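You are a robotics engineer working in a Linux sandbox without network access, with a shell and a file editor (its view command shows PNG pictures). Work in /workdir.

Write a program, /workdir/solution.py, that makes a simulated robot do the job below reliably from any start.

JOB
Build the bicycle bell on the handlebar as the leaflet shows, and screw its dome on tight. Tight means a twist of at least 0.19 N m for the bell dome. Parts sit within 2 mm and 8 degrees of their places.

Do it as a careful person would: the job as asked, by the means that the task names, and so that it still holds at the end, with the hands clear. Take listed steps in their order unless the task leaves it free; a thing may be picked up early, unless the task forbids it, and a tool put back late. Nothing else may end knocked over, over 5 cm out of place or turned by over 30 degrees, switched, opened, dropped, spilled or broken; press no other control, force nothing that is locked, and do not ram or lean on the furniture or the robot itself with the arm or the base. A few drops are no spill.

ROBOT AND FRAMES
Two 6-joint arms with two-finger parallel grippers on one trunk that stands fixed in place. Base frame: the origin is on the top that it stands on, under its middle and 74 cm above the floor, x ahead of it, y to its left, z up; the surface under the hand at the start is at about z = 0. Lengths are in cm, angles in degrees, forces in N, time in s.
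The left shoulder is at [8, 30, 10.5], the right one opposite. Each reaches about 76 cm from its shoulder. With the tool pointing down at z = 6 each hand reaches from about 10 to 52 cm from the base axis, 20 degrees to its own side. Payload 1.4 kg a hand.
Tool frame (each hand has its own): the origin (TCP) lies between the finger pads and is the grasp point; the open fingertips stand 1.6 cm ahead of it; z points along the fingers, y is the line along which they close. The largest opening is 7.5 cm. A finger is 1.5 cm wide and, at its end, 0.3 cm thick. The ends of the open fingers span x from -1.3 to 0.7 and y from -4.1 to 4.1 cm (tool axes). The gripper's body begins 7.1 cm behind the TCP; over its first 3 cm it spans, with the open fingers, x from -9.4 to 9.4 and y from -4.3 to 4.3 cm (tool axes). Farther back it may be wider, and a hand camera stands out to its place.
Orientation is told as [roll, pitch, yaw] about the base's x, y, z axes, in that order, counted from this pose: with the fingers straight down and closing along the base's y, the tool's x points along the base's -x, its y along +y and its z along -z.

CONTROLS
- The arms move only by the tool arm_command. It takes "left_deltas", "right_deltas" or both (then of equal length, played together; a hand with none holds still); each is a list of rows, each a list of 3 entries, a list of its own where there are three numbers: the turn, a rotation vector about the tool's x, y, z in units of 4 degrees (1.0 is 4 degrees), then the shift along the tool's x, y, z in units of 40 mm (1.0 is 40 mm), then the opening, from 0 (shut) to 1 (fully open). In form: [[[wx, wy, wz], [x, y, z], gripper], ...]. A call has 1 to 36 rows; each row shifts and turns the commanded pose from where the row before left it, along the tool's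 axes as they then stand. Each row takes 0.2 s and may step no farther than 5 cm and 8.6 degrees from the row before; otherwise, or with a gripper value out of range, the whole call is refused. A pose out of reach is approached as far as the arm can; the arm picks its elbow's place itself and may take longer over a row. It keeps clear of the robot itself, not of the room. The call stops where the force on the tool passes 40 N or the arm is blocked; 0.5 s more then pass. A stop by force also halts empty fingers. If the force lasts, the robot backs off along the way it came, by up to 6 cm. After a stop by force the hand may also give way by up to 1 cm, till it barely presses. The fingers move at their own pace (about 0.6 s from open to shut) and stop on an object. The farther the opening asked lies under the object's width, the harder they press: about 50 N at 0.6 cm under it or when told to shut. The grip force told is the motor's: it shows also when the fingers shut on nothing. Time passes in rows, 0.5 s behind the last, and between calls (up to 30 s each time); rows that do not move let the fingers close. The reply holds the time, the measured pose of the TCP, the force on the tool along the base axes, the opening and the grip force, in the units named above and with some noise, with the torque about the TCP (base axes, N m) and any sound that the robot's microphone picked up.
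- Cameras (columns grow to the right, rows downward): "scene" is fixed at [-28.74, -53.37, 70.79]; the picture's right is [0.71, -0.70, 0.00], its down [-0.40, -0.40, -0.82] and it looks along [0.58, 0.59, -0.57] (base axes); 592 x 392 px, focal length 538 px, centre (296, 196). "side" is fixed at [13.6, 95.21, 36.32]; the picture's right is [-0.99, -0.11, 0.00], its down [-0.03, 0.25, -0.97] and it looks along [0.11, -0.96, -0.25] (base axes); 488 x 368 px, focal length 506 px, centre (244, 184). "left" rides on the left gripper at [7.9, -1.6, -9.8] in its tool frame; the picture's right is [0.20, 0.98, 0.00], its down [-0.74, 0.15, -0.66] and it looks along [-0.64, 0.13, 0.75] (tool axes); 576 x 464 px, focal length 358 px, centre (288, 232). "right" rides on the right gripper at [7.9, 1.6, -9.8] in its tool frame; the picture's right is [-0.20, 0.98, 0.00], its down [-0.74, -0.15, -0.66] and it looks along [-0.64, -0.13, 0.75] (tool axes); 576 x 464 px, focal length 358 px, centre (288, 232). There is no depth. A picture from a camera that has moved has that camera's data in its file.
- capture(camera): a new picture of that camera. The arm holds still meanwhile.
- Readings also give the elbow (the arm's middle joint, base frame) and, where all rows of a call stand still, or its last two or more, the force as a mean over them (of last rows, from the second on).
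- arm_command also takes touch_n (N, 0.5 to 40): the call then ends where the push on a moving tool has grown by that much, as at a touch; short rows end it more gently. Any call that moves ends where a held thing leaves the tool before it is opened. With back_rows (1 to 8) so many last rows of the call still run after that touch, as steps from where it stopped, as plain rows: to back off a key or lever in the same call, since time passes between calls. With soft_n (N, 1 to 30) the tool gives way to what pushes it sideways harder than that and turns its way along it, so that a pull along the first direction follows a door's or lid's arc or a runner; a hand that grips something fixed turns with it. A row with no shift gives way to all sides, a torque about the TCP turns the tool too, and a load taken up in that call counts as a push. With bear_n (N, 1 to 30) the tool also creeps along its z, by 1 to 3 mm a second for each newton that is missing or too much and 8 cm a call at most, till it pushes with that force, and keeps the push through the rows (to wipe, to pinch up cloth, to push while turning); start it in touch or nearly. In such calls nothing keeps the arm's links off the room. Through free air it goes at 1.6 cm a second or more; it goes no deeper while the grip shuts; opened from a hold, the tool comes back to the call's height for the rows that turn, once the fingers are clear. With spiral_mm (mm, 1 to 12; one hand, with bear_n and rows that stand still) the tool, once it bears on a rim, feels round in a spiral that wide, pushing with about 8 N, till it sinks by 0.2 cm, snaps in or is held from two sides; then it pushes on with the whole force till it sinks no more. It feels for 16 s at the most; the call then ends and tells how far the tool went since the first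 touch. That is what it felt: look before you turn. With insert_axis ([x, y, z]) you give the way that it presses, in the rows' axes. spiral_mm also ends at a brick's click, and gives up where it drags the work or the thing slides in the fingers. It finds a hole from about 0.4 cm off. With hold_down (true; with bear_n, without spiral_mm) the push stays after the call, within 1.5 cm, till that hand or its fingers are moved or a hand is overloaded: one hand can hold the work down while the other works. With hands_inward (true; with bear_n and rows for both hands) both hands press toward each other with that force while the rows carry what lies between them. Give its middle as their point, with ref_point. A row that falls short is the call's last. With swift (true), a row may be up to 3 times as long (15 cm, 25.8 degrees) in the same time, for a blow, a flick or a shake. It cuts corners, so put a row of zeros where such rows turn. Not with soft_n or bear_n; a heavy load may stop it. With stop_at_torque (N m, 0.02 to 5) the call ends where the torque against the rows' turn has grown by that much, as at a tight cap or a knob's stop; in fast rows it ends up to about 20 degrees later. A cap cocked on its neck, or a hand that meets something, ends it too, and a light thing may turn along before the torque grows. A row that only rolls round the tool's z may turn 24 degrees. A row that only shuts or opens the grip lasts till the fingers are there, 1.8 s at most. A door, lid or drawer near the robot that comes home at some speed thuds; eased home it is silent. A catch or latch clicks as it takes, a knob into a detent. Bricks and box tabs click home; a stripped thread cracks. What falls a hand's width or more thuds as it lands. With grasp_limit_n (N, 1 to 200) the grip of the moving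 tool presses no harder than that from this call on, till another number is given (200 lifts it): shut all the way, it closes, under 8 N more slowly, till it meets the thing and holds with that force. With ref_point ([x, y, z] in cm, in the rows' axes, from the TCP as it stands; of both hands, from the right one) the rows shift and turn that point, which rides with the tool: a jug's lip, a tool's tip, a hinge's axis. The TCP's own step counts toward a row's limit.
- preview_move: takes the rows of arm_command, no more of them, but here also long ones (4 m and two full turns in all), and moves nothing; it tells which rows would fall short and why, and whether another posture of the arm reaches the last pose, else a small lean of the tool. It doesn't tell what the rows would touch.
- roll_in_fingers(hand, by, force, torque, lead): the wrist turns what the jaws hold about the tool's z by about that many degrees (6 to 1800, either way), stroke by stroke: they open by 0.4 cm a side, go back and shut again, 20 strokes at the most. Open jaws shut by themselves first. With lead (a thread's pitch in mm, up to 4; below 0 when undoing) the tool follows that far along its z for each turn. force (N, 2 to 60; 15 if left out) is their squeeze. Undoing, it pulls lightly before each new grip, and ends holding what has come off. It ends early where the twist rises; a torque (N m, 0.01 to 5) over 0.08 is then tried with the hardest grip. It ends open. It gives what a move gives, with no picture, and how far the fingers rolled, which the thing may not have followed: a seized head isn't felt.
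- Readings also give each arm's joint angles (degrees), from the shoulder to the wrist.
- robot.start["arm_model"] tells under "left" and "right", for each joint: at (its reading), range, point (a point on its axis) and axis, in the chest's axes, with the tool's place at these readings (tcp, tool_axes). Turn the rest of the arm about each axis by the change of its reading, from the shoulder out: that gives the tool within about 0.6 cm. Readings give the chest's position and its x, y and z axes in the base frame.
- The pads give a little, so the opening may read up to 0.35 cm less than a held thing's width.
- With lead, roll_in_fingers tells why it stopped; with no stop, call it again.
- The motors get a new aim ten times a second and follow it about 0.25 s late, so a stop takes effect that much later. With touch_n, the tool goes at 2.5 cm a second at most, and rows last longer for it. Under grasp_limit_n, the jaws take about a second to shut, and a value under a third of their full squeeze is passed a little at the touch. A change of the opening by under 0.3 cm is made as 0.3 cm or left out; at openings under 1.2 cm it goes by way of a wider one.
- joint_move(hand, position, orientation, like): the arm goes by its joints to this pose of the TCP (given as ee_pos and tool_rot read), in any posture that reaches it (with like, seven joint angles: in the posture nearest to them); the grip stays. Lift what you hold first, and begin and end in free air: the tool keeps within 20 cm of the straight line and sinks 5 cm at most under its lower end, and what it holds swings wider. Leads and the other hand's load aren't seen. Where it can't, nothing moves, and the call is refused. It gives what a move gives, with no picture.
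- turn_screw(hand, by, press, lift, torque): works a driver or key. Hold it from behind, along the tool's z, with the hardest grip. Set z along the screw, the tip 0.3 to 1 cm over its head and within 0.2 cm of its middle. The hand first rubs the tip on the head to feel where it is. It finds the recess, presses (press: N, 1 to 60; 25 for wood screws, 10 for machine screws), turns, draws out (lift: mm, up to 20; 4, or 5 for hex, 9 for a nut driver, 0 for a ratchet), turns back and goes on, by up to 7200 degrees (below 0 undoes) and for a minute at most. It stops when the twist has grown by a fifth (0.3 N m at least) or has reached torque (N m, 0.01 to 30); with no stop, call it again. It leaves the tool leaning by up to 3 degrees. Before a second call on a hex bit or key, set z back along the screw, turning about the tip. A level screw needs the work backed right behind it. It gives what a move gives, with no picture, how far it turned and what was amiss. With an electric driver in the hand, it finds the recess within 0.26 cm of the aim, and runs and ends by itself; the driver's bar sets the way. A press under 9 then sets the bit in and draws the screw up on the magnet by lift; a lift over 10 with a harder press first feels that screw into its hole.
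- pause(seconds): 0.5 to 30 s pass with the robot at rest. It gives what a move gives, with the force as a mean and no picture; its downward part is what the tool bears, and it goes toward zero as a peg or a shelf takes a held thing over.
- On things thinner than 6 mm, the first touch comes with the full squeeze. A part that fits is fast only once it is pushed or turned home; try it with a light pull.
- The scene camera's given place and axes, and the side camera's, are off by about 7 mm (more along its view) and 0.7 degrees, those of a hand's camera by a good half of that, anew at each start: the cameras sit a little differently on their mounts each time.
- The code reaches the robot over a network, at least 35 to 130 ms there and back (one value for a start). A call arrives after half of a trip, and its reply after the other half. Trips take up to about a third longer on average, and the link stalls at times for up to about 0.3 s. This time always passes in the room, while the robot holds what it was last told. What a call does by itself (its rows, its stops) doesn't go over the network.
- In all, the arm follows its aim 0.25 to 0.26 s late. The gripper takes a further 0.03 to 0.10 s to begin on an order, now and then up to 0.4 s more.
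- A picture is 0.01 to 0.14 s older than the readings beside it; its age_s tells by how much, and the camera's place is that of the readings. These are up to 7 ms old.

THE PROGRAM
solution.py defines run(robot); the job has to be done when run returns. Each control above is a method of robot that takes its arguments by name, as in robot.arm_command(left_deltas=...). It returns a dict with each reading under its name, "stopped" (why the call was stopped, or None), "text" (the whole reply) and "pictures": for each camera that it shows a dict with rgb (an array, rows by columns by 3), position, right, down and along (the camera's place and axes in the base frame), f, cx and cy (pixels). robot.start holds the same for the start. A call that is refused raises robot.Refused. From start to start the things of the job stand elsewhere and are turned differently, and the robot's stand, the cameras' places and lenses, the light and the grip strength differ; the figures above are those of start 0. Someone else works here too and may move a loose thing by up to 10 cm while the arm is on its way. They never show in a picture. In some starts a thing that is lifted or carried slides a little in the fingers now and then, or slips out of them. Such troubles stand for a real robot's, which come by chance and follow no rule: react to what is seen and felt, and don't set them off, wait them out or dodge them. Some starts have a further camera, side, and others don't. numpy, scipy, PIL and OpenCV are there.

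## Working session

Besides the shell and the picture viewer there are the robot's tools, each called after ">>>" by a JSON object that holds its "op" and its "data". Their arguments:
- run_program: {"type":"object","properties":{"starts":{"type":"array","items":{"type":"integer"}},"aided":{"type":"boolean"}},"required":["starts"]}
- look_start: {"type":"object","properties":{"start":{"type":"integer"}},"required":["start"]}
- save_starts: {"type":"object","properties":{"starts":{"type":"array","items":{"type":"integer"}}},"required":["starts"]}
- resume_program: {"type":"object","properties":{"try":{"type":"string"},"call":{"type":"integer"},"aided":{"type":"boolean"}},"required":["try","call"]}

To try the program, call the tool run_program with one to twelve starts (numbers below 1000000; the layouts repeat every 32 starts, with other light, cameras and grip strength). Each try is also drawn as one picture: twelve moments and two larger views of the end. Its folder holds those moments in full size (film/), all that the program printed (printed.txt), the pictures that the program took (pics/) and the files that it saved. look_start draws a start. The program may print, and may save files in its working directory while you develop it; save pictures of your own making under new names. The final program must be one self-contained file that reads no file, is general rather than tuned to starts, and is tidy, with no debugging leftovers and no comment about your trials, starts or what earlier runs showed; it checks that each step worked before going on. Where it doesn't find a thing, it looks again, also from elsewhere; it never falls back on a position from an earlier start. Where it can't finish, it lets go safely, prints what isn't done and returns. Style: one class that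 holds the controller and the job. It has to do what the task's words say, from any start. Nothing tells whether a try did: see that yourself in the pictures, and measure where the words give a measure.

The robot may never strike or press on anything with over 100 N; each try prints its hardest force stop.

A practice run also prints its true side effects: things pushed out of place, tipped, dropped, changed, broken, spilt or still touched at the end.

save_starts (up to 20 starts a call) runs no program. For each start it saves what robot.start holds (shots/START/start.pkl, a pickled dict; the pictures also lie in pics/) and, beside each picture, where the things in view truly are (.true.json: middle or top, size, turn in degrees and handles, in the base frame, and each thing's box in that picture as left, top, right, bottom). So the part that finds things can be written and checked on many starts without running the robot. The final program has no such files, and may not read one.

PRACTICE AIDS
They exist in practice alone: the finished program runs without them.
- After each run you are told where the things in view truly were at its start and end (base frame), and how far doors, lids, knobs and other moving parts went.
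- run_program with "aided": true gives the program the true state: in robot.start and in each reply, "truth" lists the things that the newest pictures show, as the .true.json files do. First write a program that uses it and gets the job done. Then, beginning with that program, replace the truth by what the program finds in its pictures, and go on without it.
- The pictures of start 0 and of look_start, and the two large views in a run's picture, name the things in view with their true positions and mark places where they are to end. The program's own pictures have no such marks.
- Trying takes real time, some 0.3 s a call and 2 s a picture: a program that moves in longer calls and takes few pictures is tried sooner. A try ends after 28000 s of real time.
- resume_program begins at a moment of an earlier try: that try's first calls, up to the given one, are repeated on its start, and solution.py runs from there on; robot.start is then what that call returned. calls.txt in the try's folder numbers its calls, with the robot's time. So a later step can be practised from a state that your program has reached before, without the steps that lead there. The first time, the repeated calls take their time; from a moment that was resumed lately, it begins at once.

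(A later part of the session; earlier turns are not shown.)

```bash
cd /workdir; python3 - <<'E'
import json,glob,pickle
T={}
for i in range(32):
    d={}
    for f in glob.glob(f'shots/{i}/pics/*.true.json'):
        for t in json.load(open(f))['things']:
            d[t['name']]=t
    T[i]=d
names=sorted({n for d in T.values() for n in d})
for n in names:
    print(n)
    for i in range(32):
        t=T[i].get(n)
        if t: print('  ',i,t['centre'],t['size'],t['yaw'],t['tilt'],t['foot_top_z'],{k:v for k,v in t.items() if k not in('name','centre','size','yaw','tilt','foot_top_z','box')})
        else: print('  ',i,None)
E
```

```text
bell dome
   0 [22.8, -19.9, 1.3] [5.8, 5.7, 2.6] 95.0 0 [0.0, 2.6] {}
   1 [23.1, -29.6, 1.3] [5.8, 5.7, 2.6] -157.0 0 [0.0, 2.6] {}
   2 [33.1, -30.1, 1.3] [5.8, 5.7, 2.6] 161.0 0 [0.0, 2.6] {}
   3 [37.1, -30.0, 1.3] [5.8, 5.7, 2.6] -34.0 0 [0.0, 2.6] {}
   4 [38.5, -32.0, 1.3] [5.8, 5.7, 2.6] -78.0 0 [0.0, 2.6] {}
   5 [21.0, -33.0, 1.3] [5.8, 5.7, 2.6] 94.0 0 [0.0, 2.6] {}
   6 [49.5, -27.6, 1.3] [5.8, 5.7, 2.6] -26.0 0 [0.0, 2.6] {}
   7 [30.9, -34.3, 1.3] [5.8, 5.7, 2.6] -24.0 0 [0.0, 2.6] {}
   8 [15.4, -17.8, 1.3] [5.8, 5.7, 2.6] 44.0 0 [0.0, 2.6] {}
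   9 [19.1, -0.8, 1.3] [5.8, 5.7, 2.6] 41.0 0 [0.0, 2.6] {}
   10 [35.4, -16.0, 1.3] [5.8, 5.7, 2.6] -92.0 0 [0.0, 2.6] {}
   11 [28.6, -20.9, 1.3] [5.8, 5.7, 2.6] 54.0 0 [0.0, 2.6] {}
   12 [20.1, -22.1, 1.3] [5.8, 5.7, 2.6] 126.0 0 [0.0, 2.6] {}
   13 [7.2, 6.7, 1.3] [5.8, 5.7, 2.6] -21.0 0 [0.0, 2.6] {}
   14 [22.3, -14.5, 1.3] [5.8, 5.7, 2.6] -40.0 0 [0.0, 2.6] {}
   15 [18.5, -8.8, 1.3] [5.8, 5.7, 2.6] -76.0 0 [0.0, 2.6] {}
   16 [25.5, -21.4, 1.3] [5.8, 5.7, 2.6] 97.0 0 [0.0, 2.6] {}
   17 [43.6, -27.0, 1.3] [5.8, 5.7, 2.6] -28.0 0 [0.0, 2.6] {}
   18 [44.2, -24.4, 1.3] [5.8, 5.7, 2.6] 9.0 0 [0.0, 2.6] {}
   19 [9.4, 12.5, 1.3] [5.8, 5.7, 2.6] -99.0 0 [0.0, 2.6] {}
   20 [37.9, -35.1, 1.3] [5.8, 5.7, 2.6] -120.0 0 [0.0, 2.6] {}
   21 [27.1, -7.4, 1.3] [5.8, 5.7, 2.6] 93.0 0 [0.0, 2.6] {}
   22 [27.8, -26.3, 1.3] [5.8, 5.7, 2.6] -31.0 0 [0.0, 2.6] {}
   23 [34.3, -31.5, 1.3] [5.8, 5.7, 2.6] 85.0 0 [0.0, 2.6] {}
   24 [15.8, -15.9, 1.3] [5.8, 5.7, 2.6] 31.0 0 [0.0, 2.6] {}
   25 [22.3, -48.6, 1.3] [5.8, 5.7, 2.6] -160.0 0 [0.0, 2.6] {}
   26 [20.8, -35.1, 1.3] [5.8, 5.7, 2.6] -75.0 0 [0.0, 2.6] {}
   27 [40.1, -24.8, 1.3] [5.8, 5.7, 2.6] 9.0 0 [0.0, 2.6] {}
   28 [35.9, -29.2, 1.3] [5.8, 5.7, 2.6] 24.0 0 [0.0, 2.6] {}
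   29 [24.1, -18.4, 1.3] [5.8, 5.7, 2.6] -13.0 0 [0.0, 2.6] {}
   30 [25.4, -31.8, 1.3] [5.8, 5.7, 2.6] 59.0 0 [0.0, 2.6] {}
   31 [25.5, -15.5, 1.3] [5.8, 5.7, 2.6] 86.0 0 [0.0, 2.6] {}
bell leaflet
   0 [50.1, 27.8, 13.3] [42.0, 19.3, 26.5] -89.0 0 [0.0, 26.5] {}
   1 [54.9, 12.2, 13.3] [42.0, 19.3, 26.5] -86.0 0 [0.0, 26.5] {}
   2 [56.9, 21.8, 13.3] [42.0, 19.3, 26.5] -78.0 0 [0.0, 26.5] {}
   3 [55.7, 8.5, 13.3] [42.0, 19.3, 26.5] -77.0 0 [0.0, 26.5] {}
   4 [57.3, 19.1, 13.3] [42.0, 19.3, 26.5] -102.0 0 [0.0, 26.5] {}
   5 [53.1, 2.4, 13.3] [42.0, 19.3, 26.5] -95.0 0 [0.0, 26.5] {}
   6 [53.7, 10.8, 13.3] [42.0, 19.3, 26.5] -81.0 0 [0.0, 26.5] {}
   7 [58.5, 21.7, 13.3] [42.0, 19.3, 26.5] -83.0 0 [0.0, 26.5] {}
   8 [57.6, 22.7, 13.3] [42.0, 19.3, 26.5] -101.0 0 [0.0, 26.5] {}
   9 [56.4, 11.0, 13.3] [42.0, 19.3, 26.5] -74.0 0 [0.0, 26.5] {}
   10 [47.4, 24.2, 13.3] [42.0, 19.3, 26.5] -89.0 0 [0.0, 26.5] {}
   11 [59.4, 13.8, 13.3] [42.0, 19.3, 26.5] -94.0 0 [0.0, 26.5] {}
   12 [62.1, 14.8, 13.3] [42.0, 19.3, 26.5] -88.0 0 [0.0, 26.5] {}
   13 [69.2, 7.3, 13.3] [42.0, 19.3, 26.5] -139.0 0 [0.0, 26.5] {}
   14 [61.8, 8.5, 13.3] [42.0, 19.3, 26.5] -88.0 0 [0.0, 26.5] {}
   15 [54.3, 6.4, 13.3] [42.0, 19.3, 26.5] -100.0 0 [0.0, 26.5] {}
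   16 [53.3, 10.2, 13.3] [42.0, 19.3, 26.5] -93.0 0 [0.0, 26.5] {}
   17 [59.4, 2.9, 13.3] [42.0, 19.3, 26.5] -83.0 0 [0.0, 26.5] {}
   18 [59.2, 6.2, 13.3] [42.0, 19.3, 26.5] -81.0 0 [0.0, 26.5] {}
   19 [70.1, 6.3, 13.3] [42.0, 19.3, 26.5] -141.0 0 [0.0, 26.5] {}
   20 [54.0, 25.8, 13.3] [42.0, 19.3, 26.5] -96.0 0 [0.0, 26.5] {}
   21 [49.9, 12.6, 13.3] [42.0, 19.3, 26.5] -86.0 0 [0.0, 26.5] {}
   22 [59.2, 12.5, 13.3] [42.0, 19.3, 26.5] -96.0 0 [0.0, 26.5] {}
   23 [54.3, 10.0, 13.3] [42.0, 19.3, 26.5] -92.0 0 [0.0, 26.5] {}
   24 [48.0, 7.8, 13.3] [42.0, 19.3, 26.5] -102.0 0 [0.0, 26.5] {}
   25 [48.7, 5.4, 13.3] [42.0, 19.3, 26.5] -92.0 0 [0.0, 26.5] {}
   26 [51.7, 11.5, 13.3] [42.0, 19.3, 26.5] -86.0 0 [0.0, 26.5] {}
   27 [56.6, 11.6, 13.3] [42.0, 19.3, 26.5] -84.0 0 [0.0, 26.5] {}
   28 [55.7, 23.8, 13.3] [42.0, 19.3, 26.5] -96.0 0 [0.0, 26.5] {}
   29 [54.5, -0.5, 13.3] [42.0, 19.3, 26.5] -83.0 0 [0.0, 26.5] {}
   30 [50.7, 9.2, 13.3] [42.0, 19.3, 26.5] -89.0 0 [0.0, 26.5] {}
   31 [55.5, 20.5, 13.3] [42.0, 19.3, 26.5] -77.0 0 [0.0, 26.5] {}
bell parts board
   0 [21.0, 10.9, 1.1] [15.0, 12.4, 2.1] -93.0 0 [0.0, 2.1] {}
   1 [31.6, 20.9, 1.1] [15.0, 12.4, 2.1] -108.0 0 [0.0, 2.1] {}
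   2 [21.5, 16.1, 1.1] [15.0, 12.4, 2.1] -67.0 0 [0.0, 2.1] {}
   3 [32.6, 6.8, 1.1] [15.0, 12.4, 2.1] -96.0 0 [0.0, 2.1] {}
   4 [22.0, 17.5, 1.1] [15.0, 12.4, 2.1] -118.0 0 [0.0, 2.1] {}
   5 [18.9, 9.9, 1.1] [15.0, 12.4, 2.1] -88.0 0 [0.0, 2.1] {}
   6 [32.3, 11.4, 1.1] [15.0, 12.4, 2.1] -96.0 0 [0.0, 2.1] {}
   7 [27.3, 17.8, 1.1] [15.0, 12.4, 2.1] -93.0 0 [0.0, 2.1] {}
   8 [24.1, 20.9, 1.1] [15.0, 12.4, 2.1] -83.0 0 [0.0, 2.1] {}
   9 [17.3, 14.3, 1.1] [15.0, 12.4, 2.1] -99.0 0 [0.0, 2.1] {}
   10 [23.2, 16.6, 1.1] [15.0, 12.4, 2.1] -79.0 0 [0.0, 2.1] {}
   11 [36.7, 21.8, 1.1] [15.0, 12.4, 2.1] -84.0 0 [0.0, 2.1] {}
   12 [17.7, 15.3, 1.1] [15.0, 12.4, 2.1] -109.0 0 [0.0, 2.1] {}
   13 [49.3, 26.7, 1.1] [15.0, 12.4, 2.1] -160.0 0 [0.0, 2.1] {}
   14 [27.3, 20.4, 1.1] [15.0, 12.4, 2.1] -120.0 0 [0.0, 2.1] {}
   15 [30.0, 12.0, 1.1] [15.0, 12.4, 2.1] -85.0 0 [0.0, 2.1] {}
   16 [20.0, 10.9, 1.1] [15.0, 12.4, 2.1] -110.0 0 [0.0, 2.1] {}
   17 [29.1, 17.4, 1.1] [15.0, 12.4, 2.1] -96.0 0 [0.0, 2.1] {}
   18 [28.2, 19.9, 1.1] [15.0, 12.4, 2.1] -91.0 0 [0.0, 2.1] {}
   19 [47.0, 28.2, 1.1] [15.0, 12.4, 2.1] -137.0 0 [0.0, 2.1] {}
   20 [23.4, 17.5, 1.1] [15.0, 12.4, 2.1] -117.0 0 [0.0, 2.1] {}
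   21 [28.7, 23.5, 1.1] [15.0, 12.4, 2.1] -90.0 0 [0.0, 2.1] {}
   22 [31.9, 18.1, 1.1] [15.0, 12.4, 2.1] -82.0 0 [0.0, 2.1] {}
   23 [18.9, 6.0, 1.1] [15.0, 12.4, 2.1] -85.0 0 [0.0, 2.1] {}
   24 [14.8, 11.6, 1.1] [15.0, 12.4, 2.1] -100.0 0 [0.0, 2.1] {}
   25 [25.5, 7.5, 1.1] [15.0, 12.4, 2.1] -90.0 0 [0.0, 2.1] {}
   26 [20.5, 8.5, 1.1] [15.0, 12.4, 2.1] -98.0 0 [0.0, 2.1] {}
   27 [17.1, 11.4, 1.1] [15.0, 12.4, 2.1] -74.0 0 [0.0, 2.1] {}
   28 [28.8, 21.9, 1.1] [15.0, 12.4, 2.1] -117.0 0 [0.0, 2.1] {}
   29 [27.6, 10.7, 1.1] [15.0, 12.4, 2.1] -114.0 0 [0.0, 2.1] {}
   30 [30.5, 6.1, 1.1] [15.0, 12.4, 2.1] -94.0 0 [0.0, 2.1] {}
   31 [30.8, 16.4, 1.1] [15.0, 12.4, 2.1] -84.0 0 [0.0, 2.1] {}
blue plug
   0 None
   1 None
   2 None
   3 None
   4 None
   5 None
   6 None
   7 None
   8 None
   9 None
   10 None
   11 None
   12 None
   13 None
   14 None
   15 [20.2, 65.0, 0.8] [1.6, 1.6, 5.0] 0.0 90 [-0.2, 1.8] {}
   16 [20.2, 65.0, 0.8] [1.6, 1.6, 5.0] 0.0 90 [-0.2, 1.8] {}
   17 None
   18 None
   19 None
   20 None
   21 None
   22 None
   23 None
   24 None
   25 None
   26 None
   27 None
   28 None
   29 None
   30 [20.2, 65.0, 0.8] [1.6, 1.6, 5.0] 0.0 90 [-0.2, 1.8] {}
   31 None
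bridge
   0 [18.1, 7.6, 2.2] [3.5, 0.9, 0.5] -93.0 0 [2.0, 2.5] {}
   1 [27.8, 18.5, 2.2] [3.5, 0.9, 0.5] -108.0 0 [2.0, 2.5] {}
   2 [20.3, 11.8, 2.2] [3.5, 0.9, 0.5] -67.0 0 [2.0, 2.5] {}
   3 [29.4, 3.7, 2.2] [3.5, 0.9, 0.5] -96.0 0 [2.0, 2.5] {}
   4 [17.9, 15.7, 2.2] [3.5, 0.9, 0.5] -118.0 0 [2.0, 2.5] {}
   5 [16.2, 6.3, 2.2] [3.5, 0.9, 0.5] -88.0 0 [2.0, 2.5] {}
   6 [29.1, 8.2, 2.2] [3.5, 0.9, 0.5] -96.0 0 [2.0, 2.5] {}
   7 [24.3, 14.5, 2.2] [3.5, 0.9, 0.5] -93.0 0 [2.0, 2.5] {}
   8 [21.7, 17.1, 2.2] [3.5, 0.9, 0.5] -83.0 0 [2.0, 2.5] {}
   9 [13.9, 11.3, 2.2] [3.5, 0.9, 0.5] -99.0 0 [2.0, 2.5] {}
   10 [21.1, 12.6, 2.2] [3.5, 0.9, 0.5] -79.0 0 [2.0, 2.5] {}
   11 [34.4, 18.0, 2.2] [3.5, 0.9, 0.5] -84.0 0 [2.0, 2.5] {}
   12 [13.9, 12.9, 2.2] [3.5, 0.9, 0.5] -109.0 0 [2.0, 2.5] {}
   13 [45.0, 28.1, 2.2] [3.5, 0.9, 0.5] -160.0 0 [2.0, 2.5] {}
   14 [23.1, 18.7, 2.2] [3.5, 0.9, 0.5] -120.0 0 [2.0, 2.5] {}
   15 [27.5, 8.2, 2.2] [3.5, 0.9, 0.5] -85.0 0 [2.0, 2.5] {}
   16 [16.1, 8.6, 2.2] [3.5, 0.9, 0.5] -110.0 0 [2.0, 2.5] {}
   17 [25.9, 14.3, 2.2] [3.5, 0.9, 0.5] -96.0 0 [2.0, 2.5] {}
   18 [25.4, 16.4, 2.2] [3.5, 0.9, 0.5] -91.0 0 [2.0, 2.5] {}
   19 [42.5, 27.8, 2.2] [3.5, 0.9, 0.5] -137.0 0 [2.0, 2.5] {}
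   20 [19.3, 15.6, 2.2] [3.5, 0.9, 0.5] -117.0 0 [2.0, 2.5] {}
   21 [25.9, 20.0, 2.2] [3.5, 0.9, 0.5] -90.0 0 [2.0, 2.5] {}
   22 [29.6, 14.3, 2.2] [3.5, 0.9, 0.5] -82.0 0 [2.0, 2.5] {}
   23 [16.4, 2.2, 2.2] [3.5, 0.9, 0.5] -85.0 0 [2.0, 2.5] {}
   24 [11.4, 8.7, 2.2] [3.5, 0.9, 0.5] -100.0 0 [2.0, 2.5] {}
   25 [22.7, 4.0, 2.2] [3.5, 0.9, 0.5] -90.0 0 [2.0, 2.5] {}
   26 [17.2, 5.4, 2.2] [3.5, 0.9, 0.5] -98.0 0 [2.0, 2.5] {}
   27 [15.4, 7.2, 2.2] [3.5, 0.9, 0.5] -74.0 0 [2.0, 2.5] {}
   28 [24.7, 20.1, 2.2] [3.5, 0.9, 0.5] -117.0 0 [2.0, 2.5] {}
   29 [23.6, 8.7, 2.2] [3.5, 0.9, 0.5] -114.0 0 [2.0, 2.5] {}
   30 [27.4, 2.8, 2.2] [3.5, 0.9, 0.5] -94.0 0 [2.0, 2.5] {}
   31 [28.3, 12.7, 2.2] [3.5, 0.9, 0.5] -84.0 0 [2.0, 2.5] {}
gear
   0 [24.2, 14.8, 2.0] [1.9, 1.9, 0.8] -93.0 0 [1.6, 2.4] {}
   1 [35.7, 23.8, 2.0] [1.9, 1.9, 0.8] -108.0 0 [1.6, 2.4] {}
   2 [22.7, 20.9, 2.0] [1.9, 1.9, 0.8] -67.0 0 [1.6, 2.4] {}
   3 [36.0, 10.5, 2.0] [1.9, 1.9, 0.8] -96.0 0 [1.6, 2.4] {}
   4 [26.5, 19.7, 2.0] [1.9, 1.9, 0.8] -118.0 0 [1.6, 2.4] {}
   5 [21.7, 14.0, 2.0] [1.9, 1.9, 0.8] -88.0 0 [1.6, 2.4] {}
   6 None
   7 [30.5, 21.7, 2.0] [1.9, 1.9, 0.8] -93.0 0 [1.6, 2.4] {}
   8 [26.6, 25.2, 2.0] [1.9, 1.9, 0.8] -83.0 0 [1.6, 2.4] {}
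   9 [20.8, 17.8, 2.0] [1.9, 1.9, 0.8] -99.0 0 [1.6, 2.4] {}
   10 [25.3, 21.1, 2.0] [1.9, 1.9, 0.8] -79.0 0 [1.6, 2.4] {}
   11 [39.3, 26.1, 2.0] [1.9, 1.9, 0.8] -84.0 0 [1.6, 2.4] {}
   12 [21.8, 18.1, 2.0] [1.9, 1.9, 0.8] -109.0 0 [1.6, 2.4] {}
   13 [54.1, 25.3, 2.0] [1.9, 1.9, 0.8] -160.0 0 [1.6, 2.4] {}
   14 [31.8, 22.4, 2.0] [1.9, 1.9, 0.8] -120.0 0 [1.6, 2.4] {}
   15 [32.7, 16.2, 2.0] [1.9, 1.9, 0.8] -85.0 0 [1.6, 2.4] {}
   16 [24.2, 13.6, 2.0] [1.9, 1.9, 0.8] -110.0 0 [1.6, 2.4] {}
   17 [32.6, 21.1, 2.0] [1.9, 1.9, 0.8] -96.0 0 [1.6, 2.4] {}
   18 [31.3, 23.8, 2.0] [1.9, 1.9, 0.8] -91.0 0 [1.6, 2.4] {}
   19 [51.9, 28.7, 2.0] [1.9, 1.9, 0.8] -137.0 0 [1.6, 2.4] {}
   20 [27.9, 19.7, 2.0] [1.9, 1.9, 0.8] -117.0 0 [1.6, 2.4] {}
   21 [31.7, 27.5, 2.0] [1.9, 1.9, 0.8] -90.0 0 [1.6, 2.4] {}
   22 [34.3, 22.5, 2.0] [1.9, 1.9, 0.8] -82.0 0 [1.6, 2.4] {}
   23 [21.5, 10.3, 2.0] [1.9, 1.9, 0.8] -85.0 0 [1.6, 2.4] {}
   24 [18.4, 15.0, 2.0] [1.9, 1.9, 0.8] -100.0 0 [1.6, 2.4] {}
   25 [28.5, 11.5, 2.0] [1.9, 1.9, 0.8] -90.0 0 [1.6, 2.4] {}
   26 [24.0, 12.1, 2.0] [1.9, 1.9, 0.8] -98.0 0 [1.6, 2.4] {}
   27 [18.9, 16.0, 2.0] [1.9, 1.9, 0.8] -74.0 0 [1.6, 2.4] {}
   28 [33.3, 24.1, 2.0] [1.9, 1.9, 0.8] -117.0 0 [1.6, 2.4] {}
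   29 [32.0, 13.1, 2.0] [1.9, 1.9, 0.8] -114.0 0 [1.6, 2.4] {}
   30 [33.7, 9.9, 2.0] [1.9, 1.9, 0.8] -94.0 0 [1.6, 2.4] {}
   31 [33.3, 20.7, 2.0] [1.9, 1.9, 0.8] -84.0 0 [1.6, 2.4] {}
striker
   0 [23.6, 0.9, 0.7] [4.3, 1.2, 1.4] -114.0 180 [0.0, 1.4] {}
   1 [32.0, 32.9, 0.7] [4.3, 1.2, 1.4] -36.0 0 [0.0, 1.4] {}
   2 [36.1, -8.9, 0.7] [4.3, 1.2, 1.4] -90.0 0 [0.0, 1.4] {}
   3 [20.2, 17.5, 0.7] [4.3, 1.2, 1.4] 23.0 0 [0.0, 1.4] {}
   4 [37.5, 27.3, 0.7] [4.3, 1.2, 1.4] 148.0 0 [0.0, 1.4] {}
   5 [15.7, -5.7, 0.7] [4.3, 1.2, 1.4] 120.0 0 [0.0, 1.4] {}
   6 [23.7, -9.0, 0.7] [4.3, 1.2, 1.4] 121.0 0 [0.0, 1.4] {}
   7 [26.9, -12.3, 0.7] [4.3, 1.2, 1.4] 39.0 0 [0.0, 1.4] {}
   8 [29.4, 8.2, 0.7] [4.3, 1.2, 1.4] -11.0 0 [0.0, 1.4] {}
   9 [14.4, 24.2, 0.8] [4.3, 1.2, 1.4] -88.0 8 [-0.3, 1.8] {}
   10 [29.9, 27.8, 0.7] [4.3, 1.2, 1.4] -166.0 0 [0.0, 1.4] {}
   11 [38.0, 35.2, 0.7] [4.3, 1.2, 1.4] 175.0 0 [0.0, 1.4] {}
   12 [41.0, 25.2, 0.7] [4.3, 1.2, 1.4] -160.0 0 [0.0, 1.4] {}
   13 [46.4, 9.9, 0.7] [4.3, 1.2, 1.4] 94.0 0 [0.0, 1.4] {}
   14 [25.7, 0.4, 0.7] [4.3, 1.2, 1.4] 23.0 0 [0.0, 1.4] {}
   15 [18.8, -18.9, 0.7] [4.3, 1.2, 1.4] -41.0 0 [0.0, 1.4] {}
   16 [35.2, 17.2, 0.7] [4.3, 1.2, 1.4] 144.0 0 [0.0, 1.4] {}
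   17 [24.6, -15.6, 0.7] [4.3, 1.2, 1.4] 50.0 0 [0.0, 1.4] {}
   18 [37.4, 3.0, 0.7] [4.3, 1.2, 1.4] 74.0 0 [0.0, 1.4] {}
   19 [51.4, 38.9, 0.7] [4.3, 1.2, 1.4] -47.0 180 [0.0, 1.4] {}
   20 [25.6, -0.1, 0.6] [4.3, 1.2, 1.4] -121.0 90 [0.0, 1.2] {}
   21 [18.0, 24.2, 0.7] [4.3, 1.2, 1.4] 128.0 0 [0.0, 1.4] {}
   22 [42.9, 10.5, 0.7] [4.3, 1.2, 1.4] -40.0 0 [0.0, 1.4] {}
   23 [38.4, -12.2, 0.7] [4.3, 1.2, 1.4] 52.0 0 [0.0, 1.4] {}
   24 None
   25 [34.6, 15.6, 0.7] [4.3, 1.2, 1.4] 137.0 0 [0.0, 1.4] {}
   26 [20.5, -14.2, 0.7] [4.3, 1.2, 1.4] -58.0 0 [0.0, 1.4] {}
   27 [24.8, -12.8, 0.7] [4.3, 1.2, 1.4] 109.0 0 [0.0, 1.4] {}
   28 [19.5, 5.0, 0.7] [4.3, 1.2, 1.4] 136.0 0 [0.0, 1.4] {}
   29 [25.7, 19.2, 1.9] [4.3, 1.2, 1.4] 107.0 0 [1.2, 2.6] {}
   30 [18.2, 4.7, 0.7] [4.3, 1.2, 1.4] -113.0 0 [0.0, 1.4] {}
   31 [40.4, -9.8, 0.7] [4.3, 1.2, 1.4] 36.0 0 [0.0, 1.4] {}
thumb lever
   0 [39.3, -10.0, 0.7] [4.2, 4.7, 1.4] 24.0 0 [0.0, 1.4] {}
   1 [12.5, 21.0, 0.7] [4.2, 4.7, 1.4] 4.0 0 [0.0, 1.4] {}
   2 [22.0, -9.1, 0.7] [4.2, 4.7, 1.4] 78.0 0 [0.0, 1.4] {}
   3 [18.2, -17.4, 0.7] [4.2, 4.7, 1.4] 84.0 0 [0.0, 1.4] {}
   4 [24.2, -5.1, 0.7] [4.2, 4.7, 1.4] -171.0 0 [0.0, 1.4] {}
   5 [25.9, 23.1, 0.7] [4.2, 4.7, 1.4] -99.0 0 [0.0, 1.4] {}
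   6 [18.5, 6.8, 0.7] [4.2, 4.7, 1.4] 120.0 0 [0.0, 1.4] {}
   7 [21.9, 23.9, 1.9] [4.2, 4.7, 1.4] -26.0 0 [1.2, 2.6] {}
   8 [24.2, -12.8, 0.7] [4.2, 4.7, 1.4] -52.0 0 [0.0, 1.4] {}
   9 [37.1, -1.9, 0.7] [4.2, 4.7, 1.4] -112.0 90 [-2.5, 3.8] {}
   10 [10.0, 16.2, 0.7] [4.2, 4.7, 1.4] -137.0 0 [0.0, 1.4] {}
   11 [21.6, 8.4, 0.7] [4.2, 4.7, 1.4] -119.0 0 [0.0, 1.4] {}
   12 [41.6, 0.5, 0.7] [4.2, 4.7, 1.4] 22.0 0 [0.0, 1.4] {}
   13 [42.3, 39.3, 0.7] [4.2, 4.7, 1.4] -11.0 0 [0.0, 1.4] {}
   14 [40.5, 7.8, 0.7] [4.2, 4.7, 1.4] -150.0 0 [0.0, 1.4] {}
   15 [33.7, 3.8, 0.7] [4.2, 4.7, 1.4] 56.0 0 [0.0, 1.4] {}
   16 [22.1, 0.7, 1.3] [4.2, 4.7, 1.4] -109.0 90 [-1.8, 4.5] {}
   17 [18.1, -1.0, 0.7] [4.2, 4.7, 1.4] 127.0 0 [0.0, 1.4] {}
   18 [39.6, 28.0, 0.7] [4.2, 4.7, 1.4] -179.0 0 [0.0, 1.4] {}
   19 [24.1, 9.4, 0.7] [4.2, 4.7, 1.4] 164.0 0 [0.0, 1.4] {}
   20 [36.3, 1.2, 0.7] [4.2, 4.7, 1.4] 76.0 0 [0.0, 1.4] {}
   21 [20.2, 11.8, 0.7] [4.2, 4.7, 1.4] 32.0 0 [0.0, 1.4] {}
   22 [20.6, 8.4, 0.7] [4.2, 4.7, 1.4] 173.0 0 [0.0, 1.4] {}
   23 [34.0, -2.7, 1.1] [4.2, 4.7, 1.4] 29.0 90 [-2.0, 4.3] {}
   24 [20.1, -6.0, 0.7] [4.2, 4.7, 1.4] -113.0 0 [0.0, 1.4] {}
   25 [14.7, 10.1, 0.7] [4.2, 4.7, 1.4] 82.0 0 [0.0, 1.4] {}
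   26 [26.2, 18.3, 0.7] [4.2, 4.7, 1.4] -70.0 0 [0.0, 1.4] {}
   27 [17.1, -10.4, 0.7] [4.2, 4.7, 1.4] 62.0 0 [0.0, 1.4] {}
   28 [36.6, 1.7, 0.7] [4.2, 4.7, 1.4] 175.0 0 [0.0, 1.4] {}
   29 [26.3, -28.4, 0.7] [4.2, 4.7, 1.4] -100.0 0 [0.0, 1.4] {}
   30 [31.8, 19.4, 0.7] [4.2, 4.7, 1.4] -42.0 0 [0.0, 1.4] {}
   31 [23.4, 30.2, 0.7] [4.2, 4.7, 1.4] 23.0 0 [0.0, 1.4] {}
```

```bash
cd /workdir; python3 - <<'E'
import pickle,numpy as np,cv2
for b in range(2,8):
    ims=[]
    for i in range(b*4,b*4+4):
        s=pickle.load(open(f'shots/{i}/start.pkl','rb'))
        im=s['pictures']['scene']['rgb'][:,:,::-1].copy()
        im=cv2.resize(im,None,fx=1.5,fy=1.5,interpolation=cv2.INTER_CUBIC)
        cv2.putText(im,str(i),(10,30),0,1,(0,255,255),2)
        ims.append(im)
    cv2.imwrite(f'v/scene{b}.png',np.vstack([np.hstack(ims[:2]),np.hstack(ims[2:])]))
for i in range(32):
    s=pickle.load(open(f'shots/{i}/start.pkl','rb'))
    print(i,list(s['pictures']),s['pictures']['scene']['position'],s['pictures'].get('side',{}).get('position'),s['pictures']['left']['f'],s['left_ee_pos'],s['right_ee_pos'],s['chest position'])
E
```

```text
0 ['scene', 'right', 'left', 'side'] [-28.74 -53.37  70.79] [13.6  95.21 36.32] 358.3 [39.84, 29.61, 11.54] [39.86, -29.63, 11.88] [-0.01, -0.01, 10.5]
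1 ['scene', 'right', 'left', 'side'] [-11.35 -54.22  81.5 ] [41.99 78.32 48.8 ] 358.3 [39.87, 29.65, 11.22] [39.87, -29.63, 11.88] [0.02, -0.01, 10.49]
2 ['scene', 'right', 'left', 'side'] [-18.48  42.8   86.31] [33.06 83.01 48.97] 358.3 [39.71, 29.63, 11.25] [39.92, -29.62, 11.87] [-0.01, -0.01, 10.49]
3 ['scene', 'right', 'left', 'side'] [-36.98  35.6   71.8 ] [ 42.56 112.93  53.04] 358.3 [40.08, 29.64, 11.1] [39.9, -29.65, 11.9] [-0.01, -0.0, 10.49]
4 ['scene', 'right', 'left', 'side'] [-13.73  77.27 117.55] [-40.56 -61.94  52.12] 358.3 [39.89, 29.6, 11.18] [39.59, -29.66, 12.28] [-0.0, -0.0, 10.5]
5 ['scene', 'right', 'left', 'side'] [-33.23 -55.56  66.44] [-60.25 126.4   75.9 ] 358.3 [40.0, 29.67, 10.48] [39.95, -29.69, 11.88] [0.01, -0.0, 10.51]
6 ['scene', 'right', 'left', 'side'] [-37.6   82.71  92.92] [ -33.39 -151.16   62.27] 358.3 [39.68, 29.65, 11.76] [39.48, -29.68, 12.47] [0.01, 0.01, 10.5]
7 ['scene', 'right', 'left', 'side'] [-26.28  40.42  85.35] [ 48.39 118.25  52.67] 358.3 [39.89, 29.65, 11.23] [39.88, -29.69, 11.9] [0.0, 0.01, 10.51]
8 ['scene', 'right', 'left', 'side'] [-58.4  -96.02 125.35] [-46.03 -51.26  39.29] 358.3 [39.84, 29.61, 11.26] [39.8, -29.63, 11.94] [-0.01, 0.0, 10.49]
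9 ['scene', 'right', 'left', 'side'] [-29.22  27.67  79.51] [32.04 75.17 49.41] 358.3 [39.87, 29.67, 12.39] [39.69, -29.64, 12.59] [-0.0, -0.0, 10.5]
10 ['scene', 'right', 'left', 'side'] [-22.06 -51.15  84.24] [ -38.18 -106.63   50.5 ] 358.3 [38.57, 22.09, 13.69] [39.85, -29.66, 11.93] [-0.01, -0.01, 10.51]
11 ['scene', 'right', 'left', 'side'] [-14.73 -39.91  85.21] [23.32 84.67 50.  ] 358.3 [39.85, 29.66, 11.23] [39.85, -29.66, 11.87] [-0.0, -0.01, 10.5]
12 ['scene', 'right', 'left', 'side'] [-16.04 -36.78  95.58] [ -5.89 -84.77  37.61] 358.3 [39.76, 29.62, 11.24] [39.91, -29.66, 11.93] [-0.0, -0.01, 10.49]
13 ['scene', 'right', 'left', 'side'] [65.2  86.82 68.41] [-75.74 -23.32  56.  ] 358.3 [39.81, 29.63, 10.96] [38.96, -21.96, 11.7] [0.0, 0.01, 10.51]
14 ['scene', 'right', 'left', 'side'] [  2.86 -46.64  86.89] [26.06 77.62 51.57] 358.3 [39.83, 29.58, 11.22] [39.89, -29.61, 11.91] [-0.0, 0.01, 10.5]
15 ['scene', 'right', 'left', 'side'] [ -9.19 -39.31  89.03] [-47.16 -46.78  34.63] 358.3 [39.69, 29.64, 11.22] [39.77, -29.63, 11.94] [0.01, -0.01, 10.5]
16 ['scene', 'right', 'left', 'side'] [-31.81 -47.16  72.5 ] [ 41.79 -79.72  38.96] 358.3 [39.59, 29.65, 11.94] [39.68, -29.67, 12.55] [-0.0, -0.0, 10.5]
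17 ['scene', 'right', 'left', 'side'] [-17.34  36.97  90.63] [ 12.96 -85.69  41.76] 358.3 [39.5, 29.69, 11.25] [39.87, -29.65, 11.9] [-0.0, 0.01, 10.5]
18 ['scene', 'right', 'left', 'side'] [  2.05 -51.09  84.11] [ 7.09 81.53 34.6 ] 358.3 [39.36, 29.74, 11.29] [39.81, -29.66, 11.9] [-0.01, 0.02, 10.51]
19 ['scene', 'right', 'left', 'side'] [115.31  51.36 110.37] [ 51.7  103.55  36.46] 358.3 [39.98, 29.59, 10.87] [38.93, -22.01, 11.91] [0.0, -0.01, 10.49]
20 ['scene', 'right', 'left', 'side'] [-32.47 -50.1   82.24] [  6.26 121.67  69.03] 358.3 [39.72, 29.64, 11.18] [39.83, -29.62, 11.9] [0.01, 0.01, 10.49]
21 ['scene', 'right', 'left', 'side'] [-15.29 -50.21  79.41] [20.55 80.66 41.26] 358.3 [30.79, 29.71, 11.84] [39.8, -29.63, 11.89] [0.02, 0.02, 10.49]
22 ['scene', 'right', 'left', 'side'] [ -3.92 -52.03  87.68] [-37.62 -61.57  39.38] 358.3 [39.69, 29.63, 11.24] [39.83, -29.69, 11.93] [0.01, -0.03, 10.5]
23 ['scene', 'right', 'left', 'side'] [ 9.05 49.01 90.84] [-34.29  79.83 150.62] 358.3 [39.7, 29.61, 11.23] [39.82, -29.62, 11.87] [-0.03, 0.0, 10.5]
24 ['scene', 'right', 'left', 'side'] [-35.59 -46.03  72.77] [-98.92 -93.17  85.59] 358.3 [39.72, 29.6, 11.22] [39.9, -29.63, 11.88] [-0.01, -0.01, 10.52]
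25 ['scene', 'right', 'left', 'side'] [-37.91 -68.49  71.11] [ 16.63 151.16  61.67] 358.3 [39.36, 29.65, 13.86] [39.85, -29.66, 11.9] [-0.0, 0.0, 10.5]
26 ['scene', 'right', 'left', 'side'] [58.95 31.06 88.74] [-22.16 105.93  52.61] 358.3 [39.9, 29.63, 11.37] [39.65, -29.71, 12.11] [-0.01, 0.01, 10.51]
27 ['scene', 'right', 'left', 'side'] [-1.25 53.01 85.93] [ 14.35 -84.65  35.03] 358.3 [39.78, 29.6, 11.2] [39.89, -29.67, 11.85] [-0.01, -0.02, 10.52]
28 ['scene', 'right', 'left', 'side'] [-41.15 -45.94  69.38] [-10.22 124.15  46.92] 358.3 [39.44, 29.68, 11.53] [39.9, -29.69, 11.93] [0.0, -0.0, 10.5]
29 ['scene', 'right', 'left', 'side'] [-12.61  45.19  79.89] [-44.96 -93.43  48.1 ] 358.3 [39.83, 29.62, 11.22] [39.85, -29.65, 11.9] [0.02, 0.0, 10.5]
30 ['scene', 'right', 'left', 'side'] [-16.49 -44.83  88.29] [-26.77 -74.74  36.74] 358.3 [39.86, 29.66, 11.22] [39.86, -29.65, 11.9] [-0.01, 0.01, 10.5]
31 ['scene', 'right', 'left', 'side'] [ 48.8  -41.49  89.66] [-82.25 112.91  60.8 ] 358.3 [39.73, 29.64, 11.24] [39.85, -29.65, 11.91] [0.0, 0.01, 10.5]
```

View /workdir/v/scene3.png

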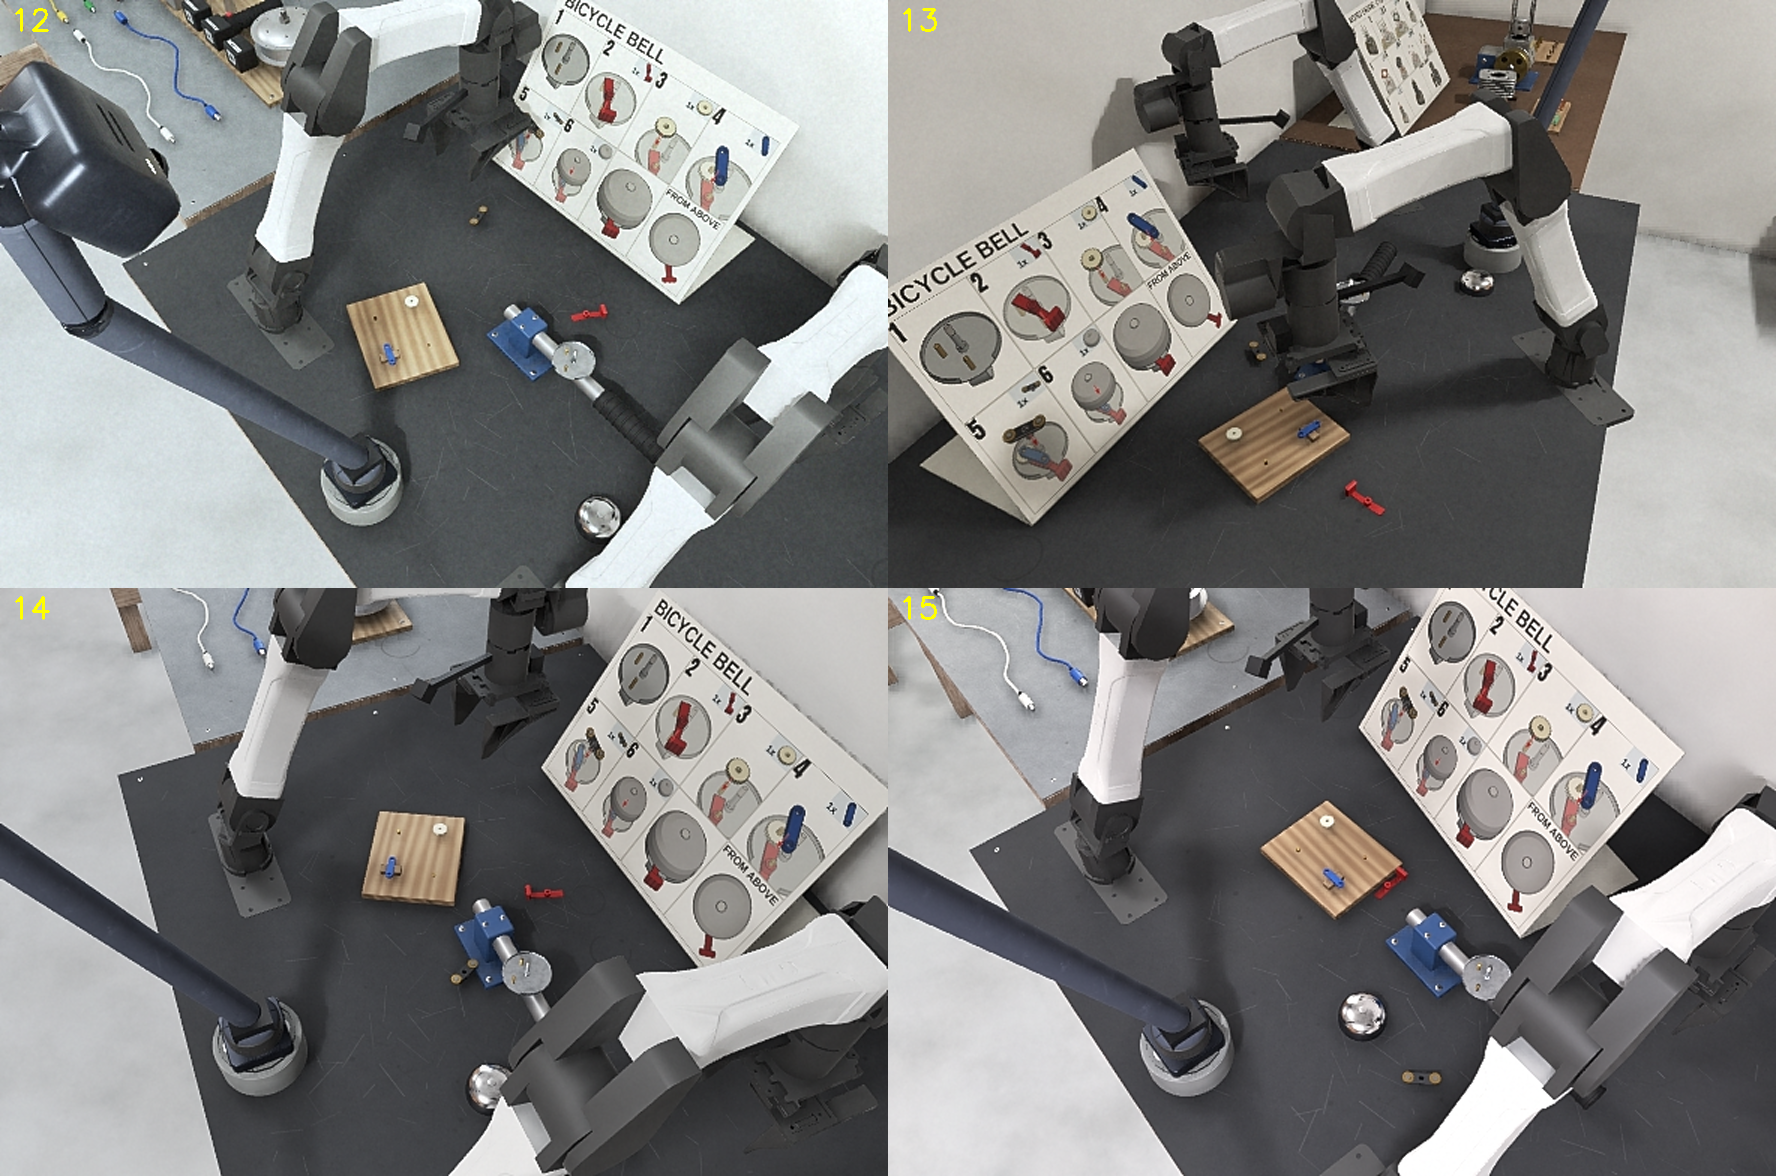

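```bash
cd /workdir; cat > solution.py <<'E'
import numpy as np, os, sys, time
from scipy.spatial.transform import Rotation as Rot
R0=np.diag([-1.,1,-1])
def rot(rpy): return Rot.from_euler('xyz',rpy,degrees=True).as_matrix()@R0
def rpy(R): return Rot.from_matrix(R@R0).as_euler('xyz',degrees=True)
class B:
    def __init__(s,robot):
        s.r=robot; s.last=robot.start
    def pose(s,h): return np.array(s.last[h+'_ee_pos']),rot(s.last[h+'_tool_rot'])
    def go(s,h,p,R,g=1.0,step=3.0):
        p0,Ra=s.pose(h)
        rv=Rot.from_matrix(Ra.T@R).as_rotvec()
        n=int(max(1,np.ceil(np.linalg.norm(p-p0)/step),np.ceil(np.degrees(np.linalg.norm(rv))/7)))
        rows=[];Rc=Ra
        for i in range(n):
            rows.append([list(np.degrees(rv)/n/4),list(Rc.T@(p-p0)/n/4),g])
            Rc=Rc@Rot.from_rotvec(rv/n).as_matrix()
        s.last=s.r.arm_command(**{h+'_deltas':rows})
        print('go',np.round(p,2),np.round(rpy(R),1),'->',s.last[h+'_ee_pos'],s.last[h+'_tool_rot'],s.last['stopped'],s.last[h+'_force'],list(s.last['pictures']),s.last['time_s'])
def run(robot):
    print(os.getcwd(),os.listdir('.'),os.path.exists('/workdir/shots'),sys.version,__file__)
    print([a for a in dir(robot) if not a.startswith('_')])
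    print(robot.start.get('truth'))
    b=B(robot)
    b.go('left',np.array([25,28,22.]),rot([0,0,0]))
    print(b.last['text'])
    b.go('left',np.array([28,28,24.]),rot([0,-25,0]))
    r=robot.capture(camera='left'); print(r['text']); print(r.keys())
    b.go('left',np.array([32,18,22.]),rot([0,-25,0]))
    robot.capture(camera='left')
    b.go('left',np.array([32,36,22.]),rot([0,-25,0]))
    robot.capture(camera='left')
    b.go('left',np.array([22,14,12.]),rot([0,0,0]))
    robot.capture(camera='left')
    b.go('left',np.array([22,8,6.]),rot([0,0,0]))
    robot.capture(camera='left')
    b.go('left',np.array([22,28,16.]),rot([0,0,0]))
    b.go('right',np.array([30,-6,16.]),rot([0,0,0]))
    robot.capture(camera='right')
    b.go('right',np.array([28,-6,12.]),rot([0,15,0]))
    robot.capture(camera='right')
    robot.capture(camera='scene')
E
```

```text
(no output)
```

>>> {"op": "run_program", "data": {"starts": [0], "aided": true}}

```text
start 0: the program ran to its end; ended at 16 s after 17 calls; force stops 0; side effects: none; picture: runs/004_start0/film.png
truly, at the start (base frame, cm): thumb lever middle [39.3, -10.0, 0.7], turned 24.0 degrees; gear middle [24.2, 14.8, 2.0], turned -93.0 degrees; bridge middle [18.1, 7.6, 2.2], turned -93.0 degrees; striker middle [23.6, 0.9, 0.7], turned -114.0 degrees; bell dome middle [22.8, -19.9, 1.3], turned 95.0 degrees; bell leaflet middle [50.1, 27.8, 13.3], turned -89.0 degrees; bell parts board middle [21.0, 10.9, 1.1], turned -93.0 degrees
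truly, at the end (base frame, cm): thumb lever middle [39.3, -10.0, 0.7], turned 24.0 degrees; gear middle [24.2, 14.8, 2.0], turned -93.0 degrees; bridge middle [18.1, 7.6, 2.2], turned -93.0 degrees; striker middle [23.6, 0.9, 0.7], turned -114.0 degrees; bell dome middle [22.8, -19.9, 1.3], turned 95.0 degrees; bell parts board middle [21.0, 10.9, 1.1], turned -93.0 degrees; bell leaflet middle [50.1, 27.8, 13.3], turned -89.0 degrees
: [18.1, 7.6, 2.2], 'size': [3.5, 0.9, 0.5], 'yaw': -93.0, 'tilt': 0, 'foot_top_z': [2.0, 2.5]}, {'name': 'striker', 'centre': [23.6, 0.9, 0.7], 'size': [4.3, 1.2, 1.4], 'yaw': -114.0, 'tilt': 180, 'foot_top_z': [0.0, 1.4]}, {'name': 'bell dome', 'centre': [22.8, -19.9, 1.3], 'size': [5.8, 5.7, 2.6], 'yaw': 95.0, 'tilt': 0, 'foot_top_z': [0.0, 2.6]}, {'name': 'bell leaflet', 'centre': [50.1, 27.8, 13.3], 'size': [42.0, 19.3, 26.5], 'yaw': -89.0, 'tilt': 0, 'foot_top_z': [0.0, 26.5]}, {'name': 'bell parts board', 'centre': [21.0, 10.9, 1.1], 'size': [15.0, 12.4, 2.1], 'yaw': -93.0, 'tilt': 0, 'foot_top_z': [0.0, 2.1]}]
go [25. 28. 22.] [0. 0. 0.] -> [30.83, 28.58, 17.82] [-0.4, -0.3, -0.4] None [0.2, 1.3, -0.1] [] 1.6
time_s: 1.6
left_ee_pos: [30.83, 28.58, 17.82]
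left_tool_rot: [-0.4, -0.3, -0.4]
left_force: [0.2, 1.3, -0.1]
left_wrist_torque: [-0.02, -0.01, 0.0]
left_gripper_width: 7.49
left_finger_force: 0.1
left_joint angles: [2.6, 5.3, 0.0, 86.8, 87.6, 89.6, 2.2]
left_elbow: [10.41, 29.8, 36.79]
left hand out of reach, approached as far as the arm can: row 5 (row 5: joint 4 at its end (1 is at the shoulder); short by 1.8 cm and 0.0 degrees)
right_ee_pos: [39.87, -29.6, 11.87]
right_tool_rot: [0.4, 1.6, 0.0]
right_force: [-0.1, -0.2, -0.4]
right_wrist_torque: [0.04, -0.01, 0.01]
right_gripper_width: 7.49
right_finger_force: 0.0
right_joint angles: [0.4, 26.5, 0.0, 73.4, 81.6, 89.6, 0.5]
right_elbow: [19.79, -29.91, 34.1]
left joints allow a turn about the tool's z of: [120.0, -120.0]
chest position: [-0.01, -0.01, 10.5]
chest axes: [[1.0, 0.0, 0.0], [0.0, 1.0, 0.0], [0.0, 0.0, 1.0]]
go [28. 28. 24.] [  0. -25.   0.] -> [27.68, 27.89, 24.05] [0.4, -24.3, 0.0] None [-0.6, 0.3, -0.8] [] 3.0
taken
dict_keys(['stopped', 'text', 'taken', 'truth', 'pictures'])
go [32. 18. 22.] [  0. -25.   0.] -> [32.15, 18.04, 22.06] [-0.1, -25.1, 0.0] None [-1.3, 1.0, -1.5] [] 4.4
go [32. 36. 22.] [  0. -25.   0.] -> [32.0, 36.02, 21.81] [0.1, -25.3, 0.2] None [-0.3, -1.0, -0.3] [] 6.3
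go [22. 14. 12.] [0. 0. 0.] -> [21.98, 14.11, 12.4] [-0.3, -0.3, 0.2] None [0.4, 0.4, 0.3] [] 8.7
go [22.  8.  6.] [0. 0. 0.] -> [22.02, 7.89, 5.99] [0.0, 0.1, -0.4] None [0.2, -0.1, 0.7] [] 10.0
go [22. 28. 16.] [0. 0. 0.] -> [21.84, 27.82, 15.91] [0.4, 0.2, 0.2] None [-0.7, -1.0, -0.6] [] 12.3
go [30. -6. 16.] [0. 0. 0.] -> [30.0, -5.81, 15.86] [0.5, -0.1, 0.3] None [-1.0, -0.9, -2.0] [] 14.7
go [28. -6. 12.] [ 0. 15.  0.] -> [29.67, -5.9, 15.32] [0.3, 1.7, 0.0] None [1.0, 0.3, 0.2] [] 15.5
```

```bash
cd /workdir; ls -R runs/004_start0 | head -60; head -c 1200 runs/004_start0/printed.txt; cat runs/004_start0/calls.txt
```

```text
runs/004_start0:
calls.txt
film
film.png
pics
printed.txt
solution.py

runs/004_start0/film:
00_0s.png
01_0s.png
02_6s.png
03_6s.png
04_6s.png
05_12s.png
06_12s.png
07_16s.png
08_16s.png
09_16s.png
10_16s.png
11_16s.png

runs/004_start0/pics:
000_left.json
000_left.png
000_right.json
000_right.png
000_scene.json
000_scene.png
000_side.json
000_side.png
003_left.json
003_left.png
005_left.json
005_left.png
008_left.json
008_left.png
010_left.json
010_left.png
012_left.json
012_left.png
016_right.json
016_right.png
018_right.json
018_right.png
019_scene.json
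019_scene.png
/workdir/runs/004_start0 ['.link', 'solution.py', 'printed.txt', 'pics'] True 3.13.15 (main, Aug  5 2026, 12:25:43) [GCC 15.3.0] solution.py
['Refused', 'start']
[{'name': 'thumb lever', 'centre': [39.3, -10.0, 0.7], 'size': [4.2, 4.7, 1.4], 'yaw': 24.0, 'tilt': 0, 'foot_top_z': [0.0, 1.4]}, {'name': 'gear', 'centre': [24.2, 14.8, 2.0], 'size': [1.9, 1.9, 0.8], 'yaw': -93.0, 'tilt': 0, 'foot_top_z': [1.6, 2.4]}, {'name': 'bridge', 'centre': [18.1, 7.6, 2.2], 'size': [3.5, 0.9, 0.5], 'yaw': -93.0, 'tilt': 0, 'foot_top_z': [2.0, 2.5]}, {'name': 'striker', 'centre': [23.6, 0.9, 0.7], 'size': [4.3, 1.2, 1.4], 'yaw': -114.0, 'tilt': 180, 'foot_top_z': [0.0, 1.4]}, {'name': 'bell dome', 'centre': [22.8, -19.9, 1.3], 'size': [5.8, 5.7, 2.6], 'yaw': 95.0, 'tilt': 0, 'foot_top_z': [0.0, 2.6]}, {'name': 'bell leaflet', 'centre': [50.1, 27.8, 13.3], 'size': [42.0, 19.3, 26.5], 'yaw': -89.0, 'tilt': 0, 'foot_top_z': [0.0, 26.5]}, {'name': 'bell parts board', 'centre': [21.0, 10.9, 1.1], 'size': [15.0, 12.4, 2.1], 'yaw': -93.0, 'tilt': 0, 'foot_top_z': [0.0, 2.1]}]
go [25. 28. 22.] [0. 0. 0.] -> [30.83, 28.58, 17.82] [-0.4, -0.3, -0.4] None [0.2, 1.3, -0.1] [] 1.6
time_s: 1.6
left_ee_pos: [30.81 1.6 s arm_command
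2 3.0 s arm_command
3 3.0 s capture
4 4.4 s arm_command
5 4.5 s capture
6 6.3 s arm_command
7 6.3 s capture
8 8.7 s arm_command
9 8.8 s capture
10 10.0 s arm_command
11 10.1 s capture
12 12.3 s arm_command
13 14.7 s arm_command
14 14.8 s capture
15 15.5 s arm_command
16 15.6 s capture
17 15.7 s capture
```

```bash
cd /workdir; python3 - <<'E'
import cv2,numpy as np
d='runs/004_start0/pics/'
ims=[cv2.resize(cv2.rotate(cv2.imread(d+n+'.png'),cv2.ROTATE_180),None,fx=1.6,fy=1.6,interpolation=cv2.INTER_CUBIC) for n in ['003_left','005_left','008_left','010_left']]
cv2.imwrite('v/a.png',np.vstack([np.hstack(ims[:2]),np.hstack(ims[2:])]))
ims=[cv2.resize(cv2.rotate(cv2.imread(d+n+'.png'),cv2.ROTATE_180),None,fx=1.6,fy=1.6,interpolation=cv2.INTER_CUBIC) for n in ['012_left','016_right']]
cv2.imwrite('v/b.png',np.hstack(ims))
E
```

```text
(no output)
```

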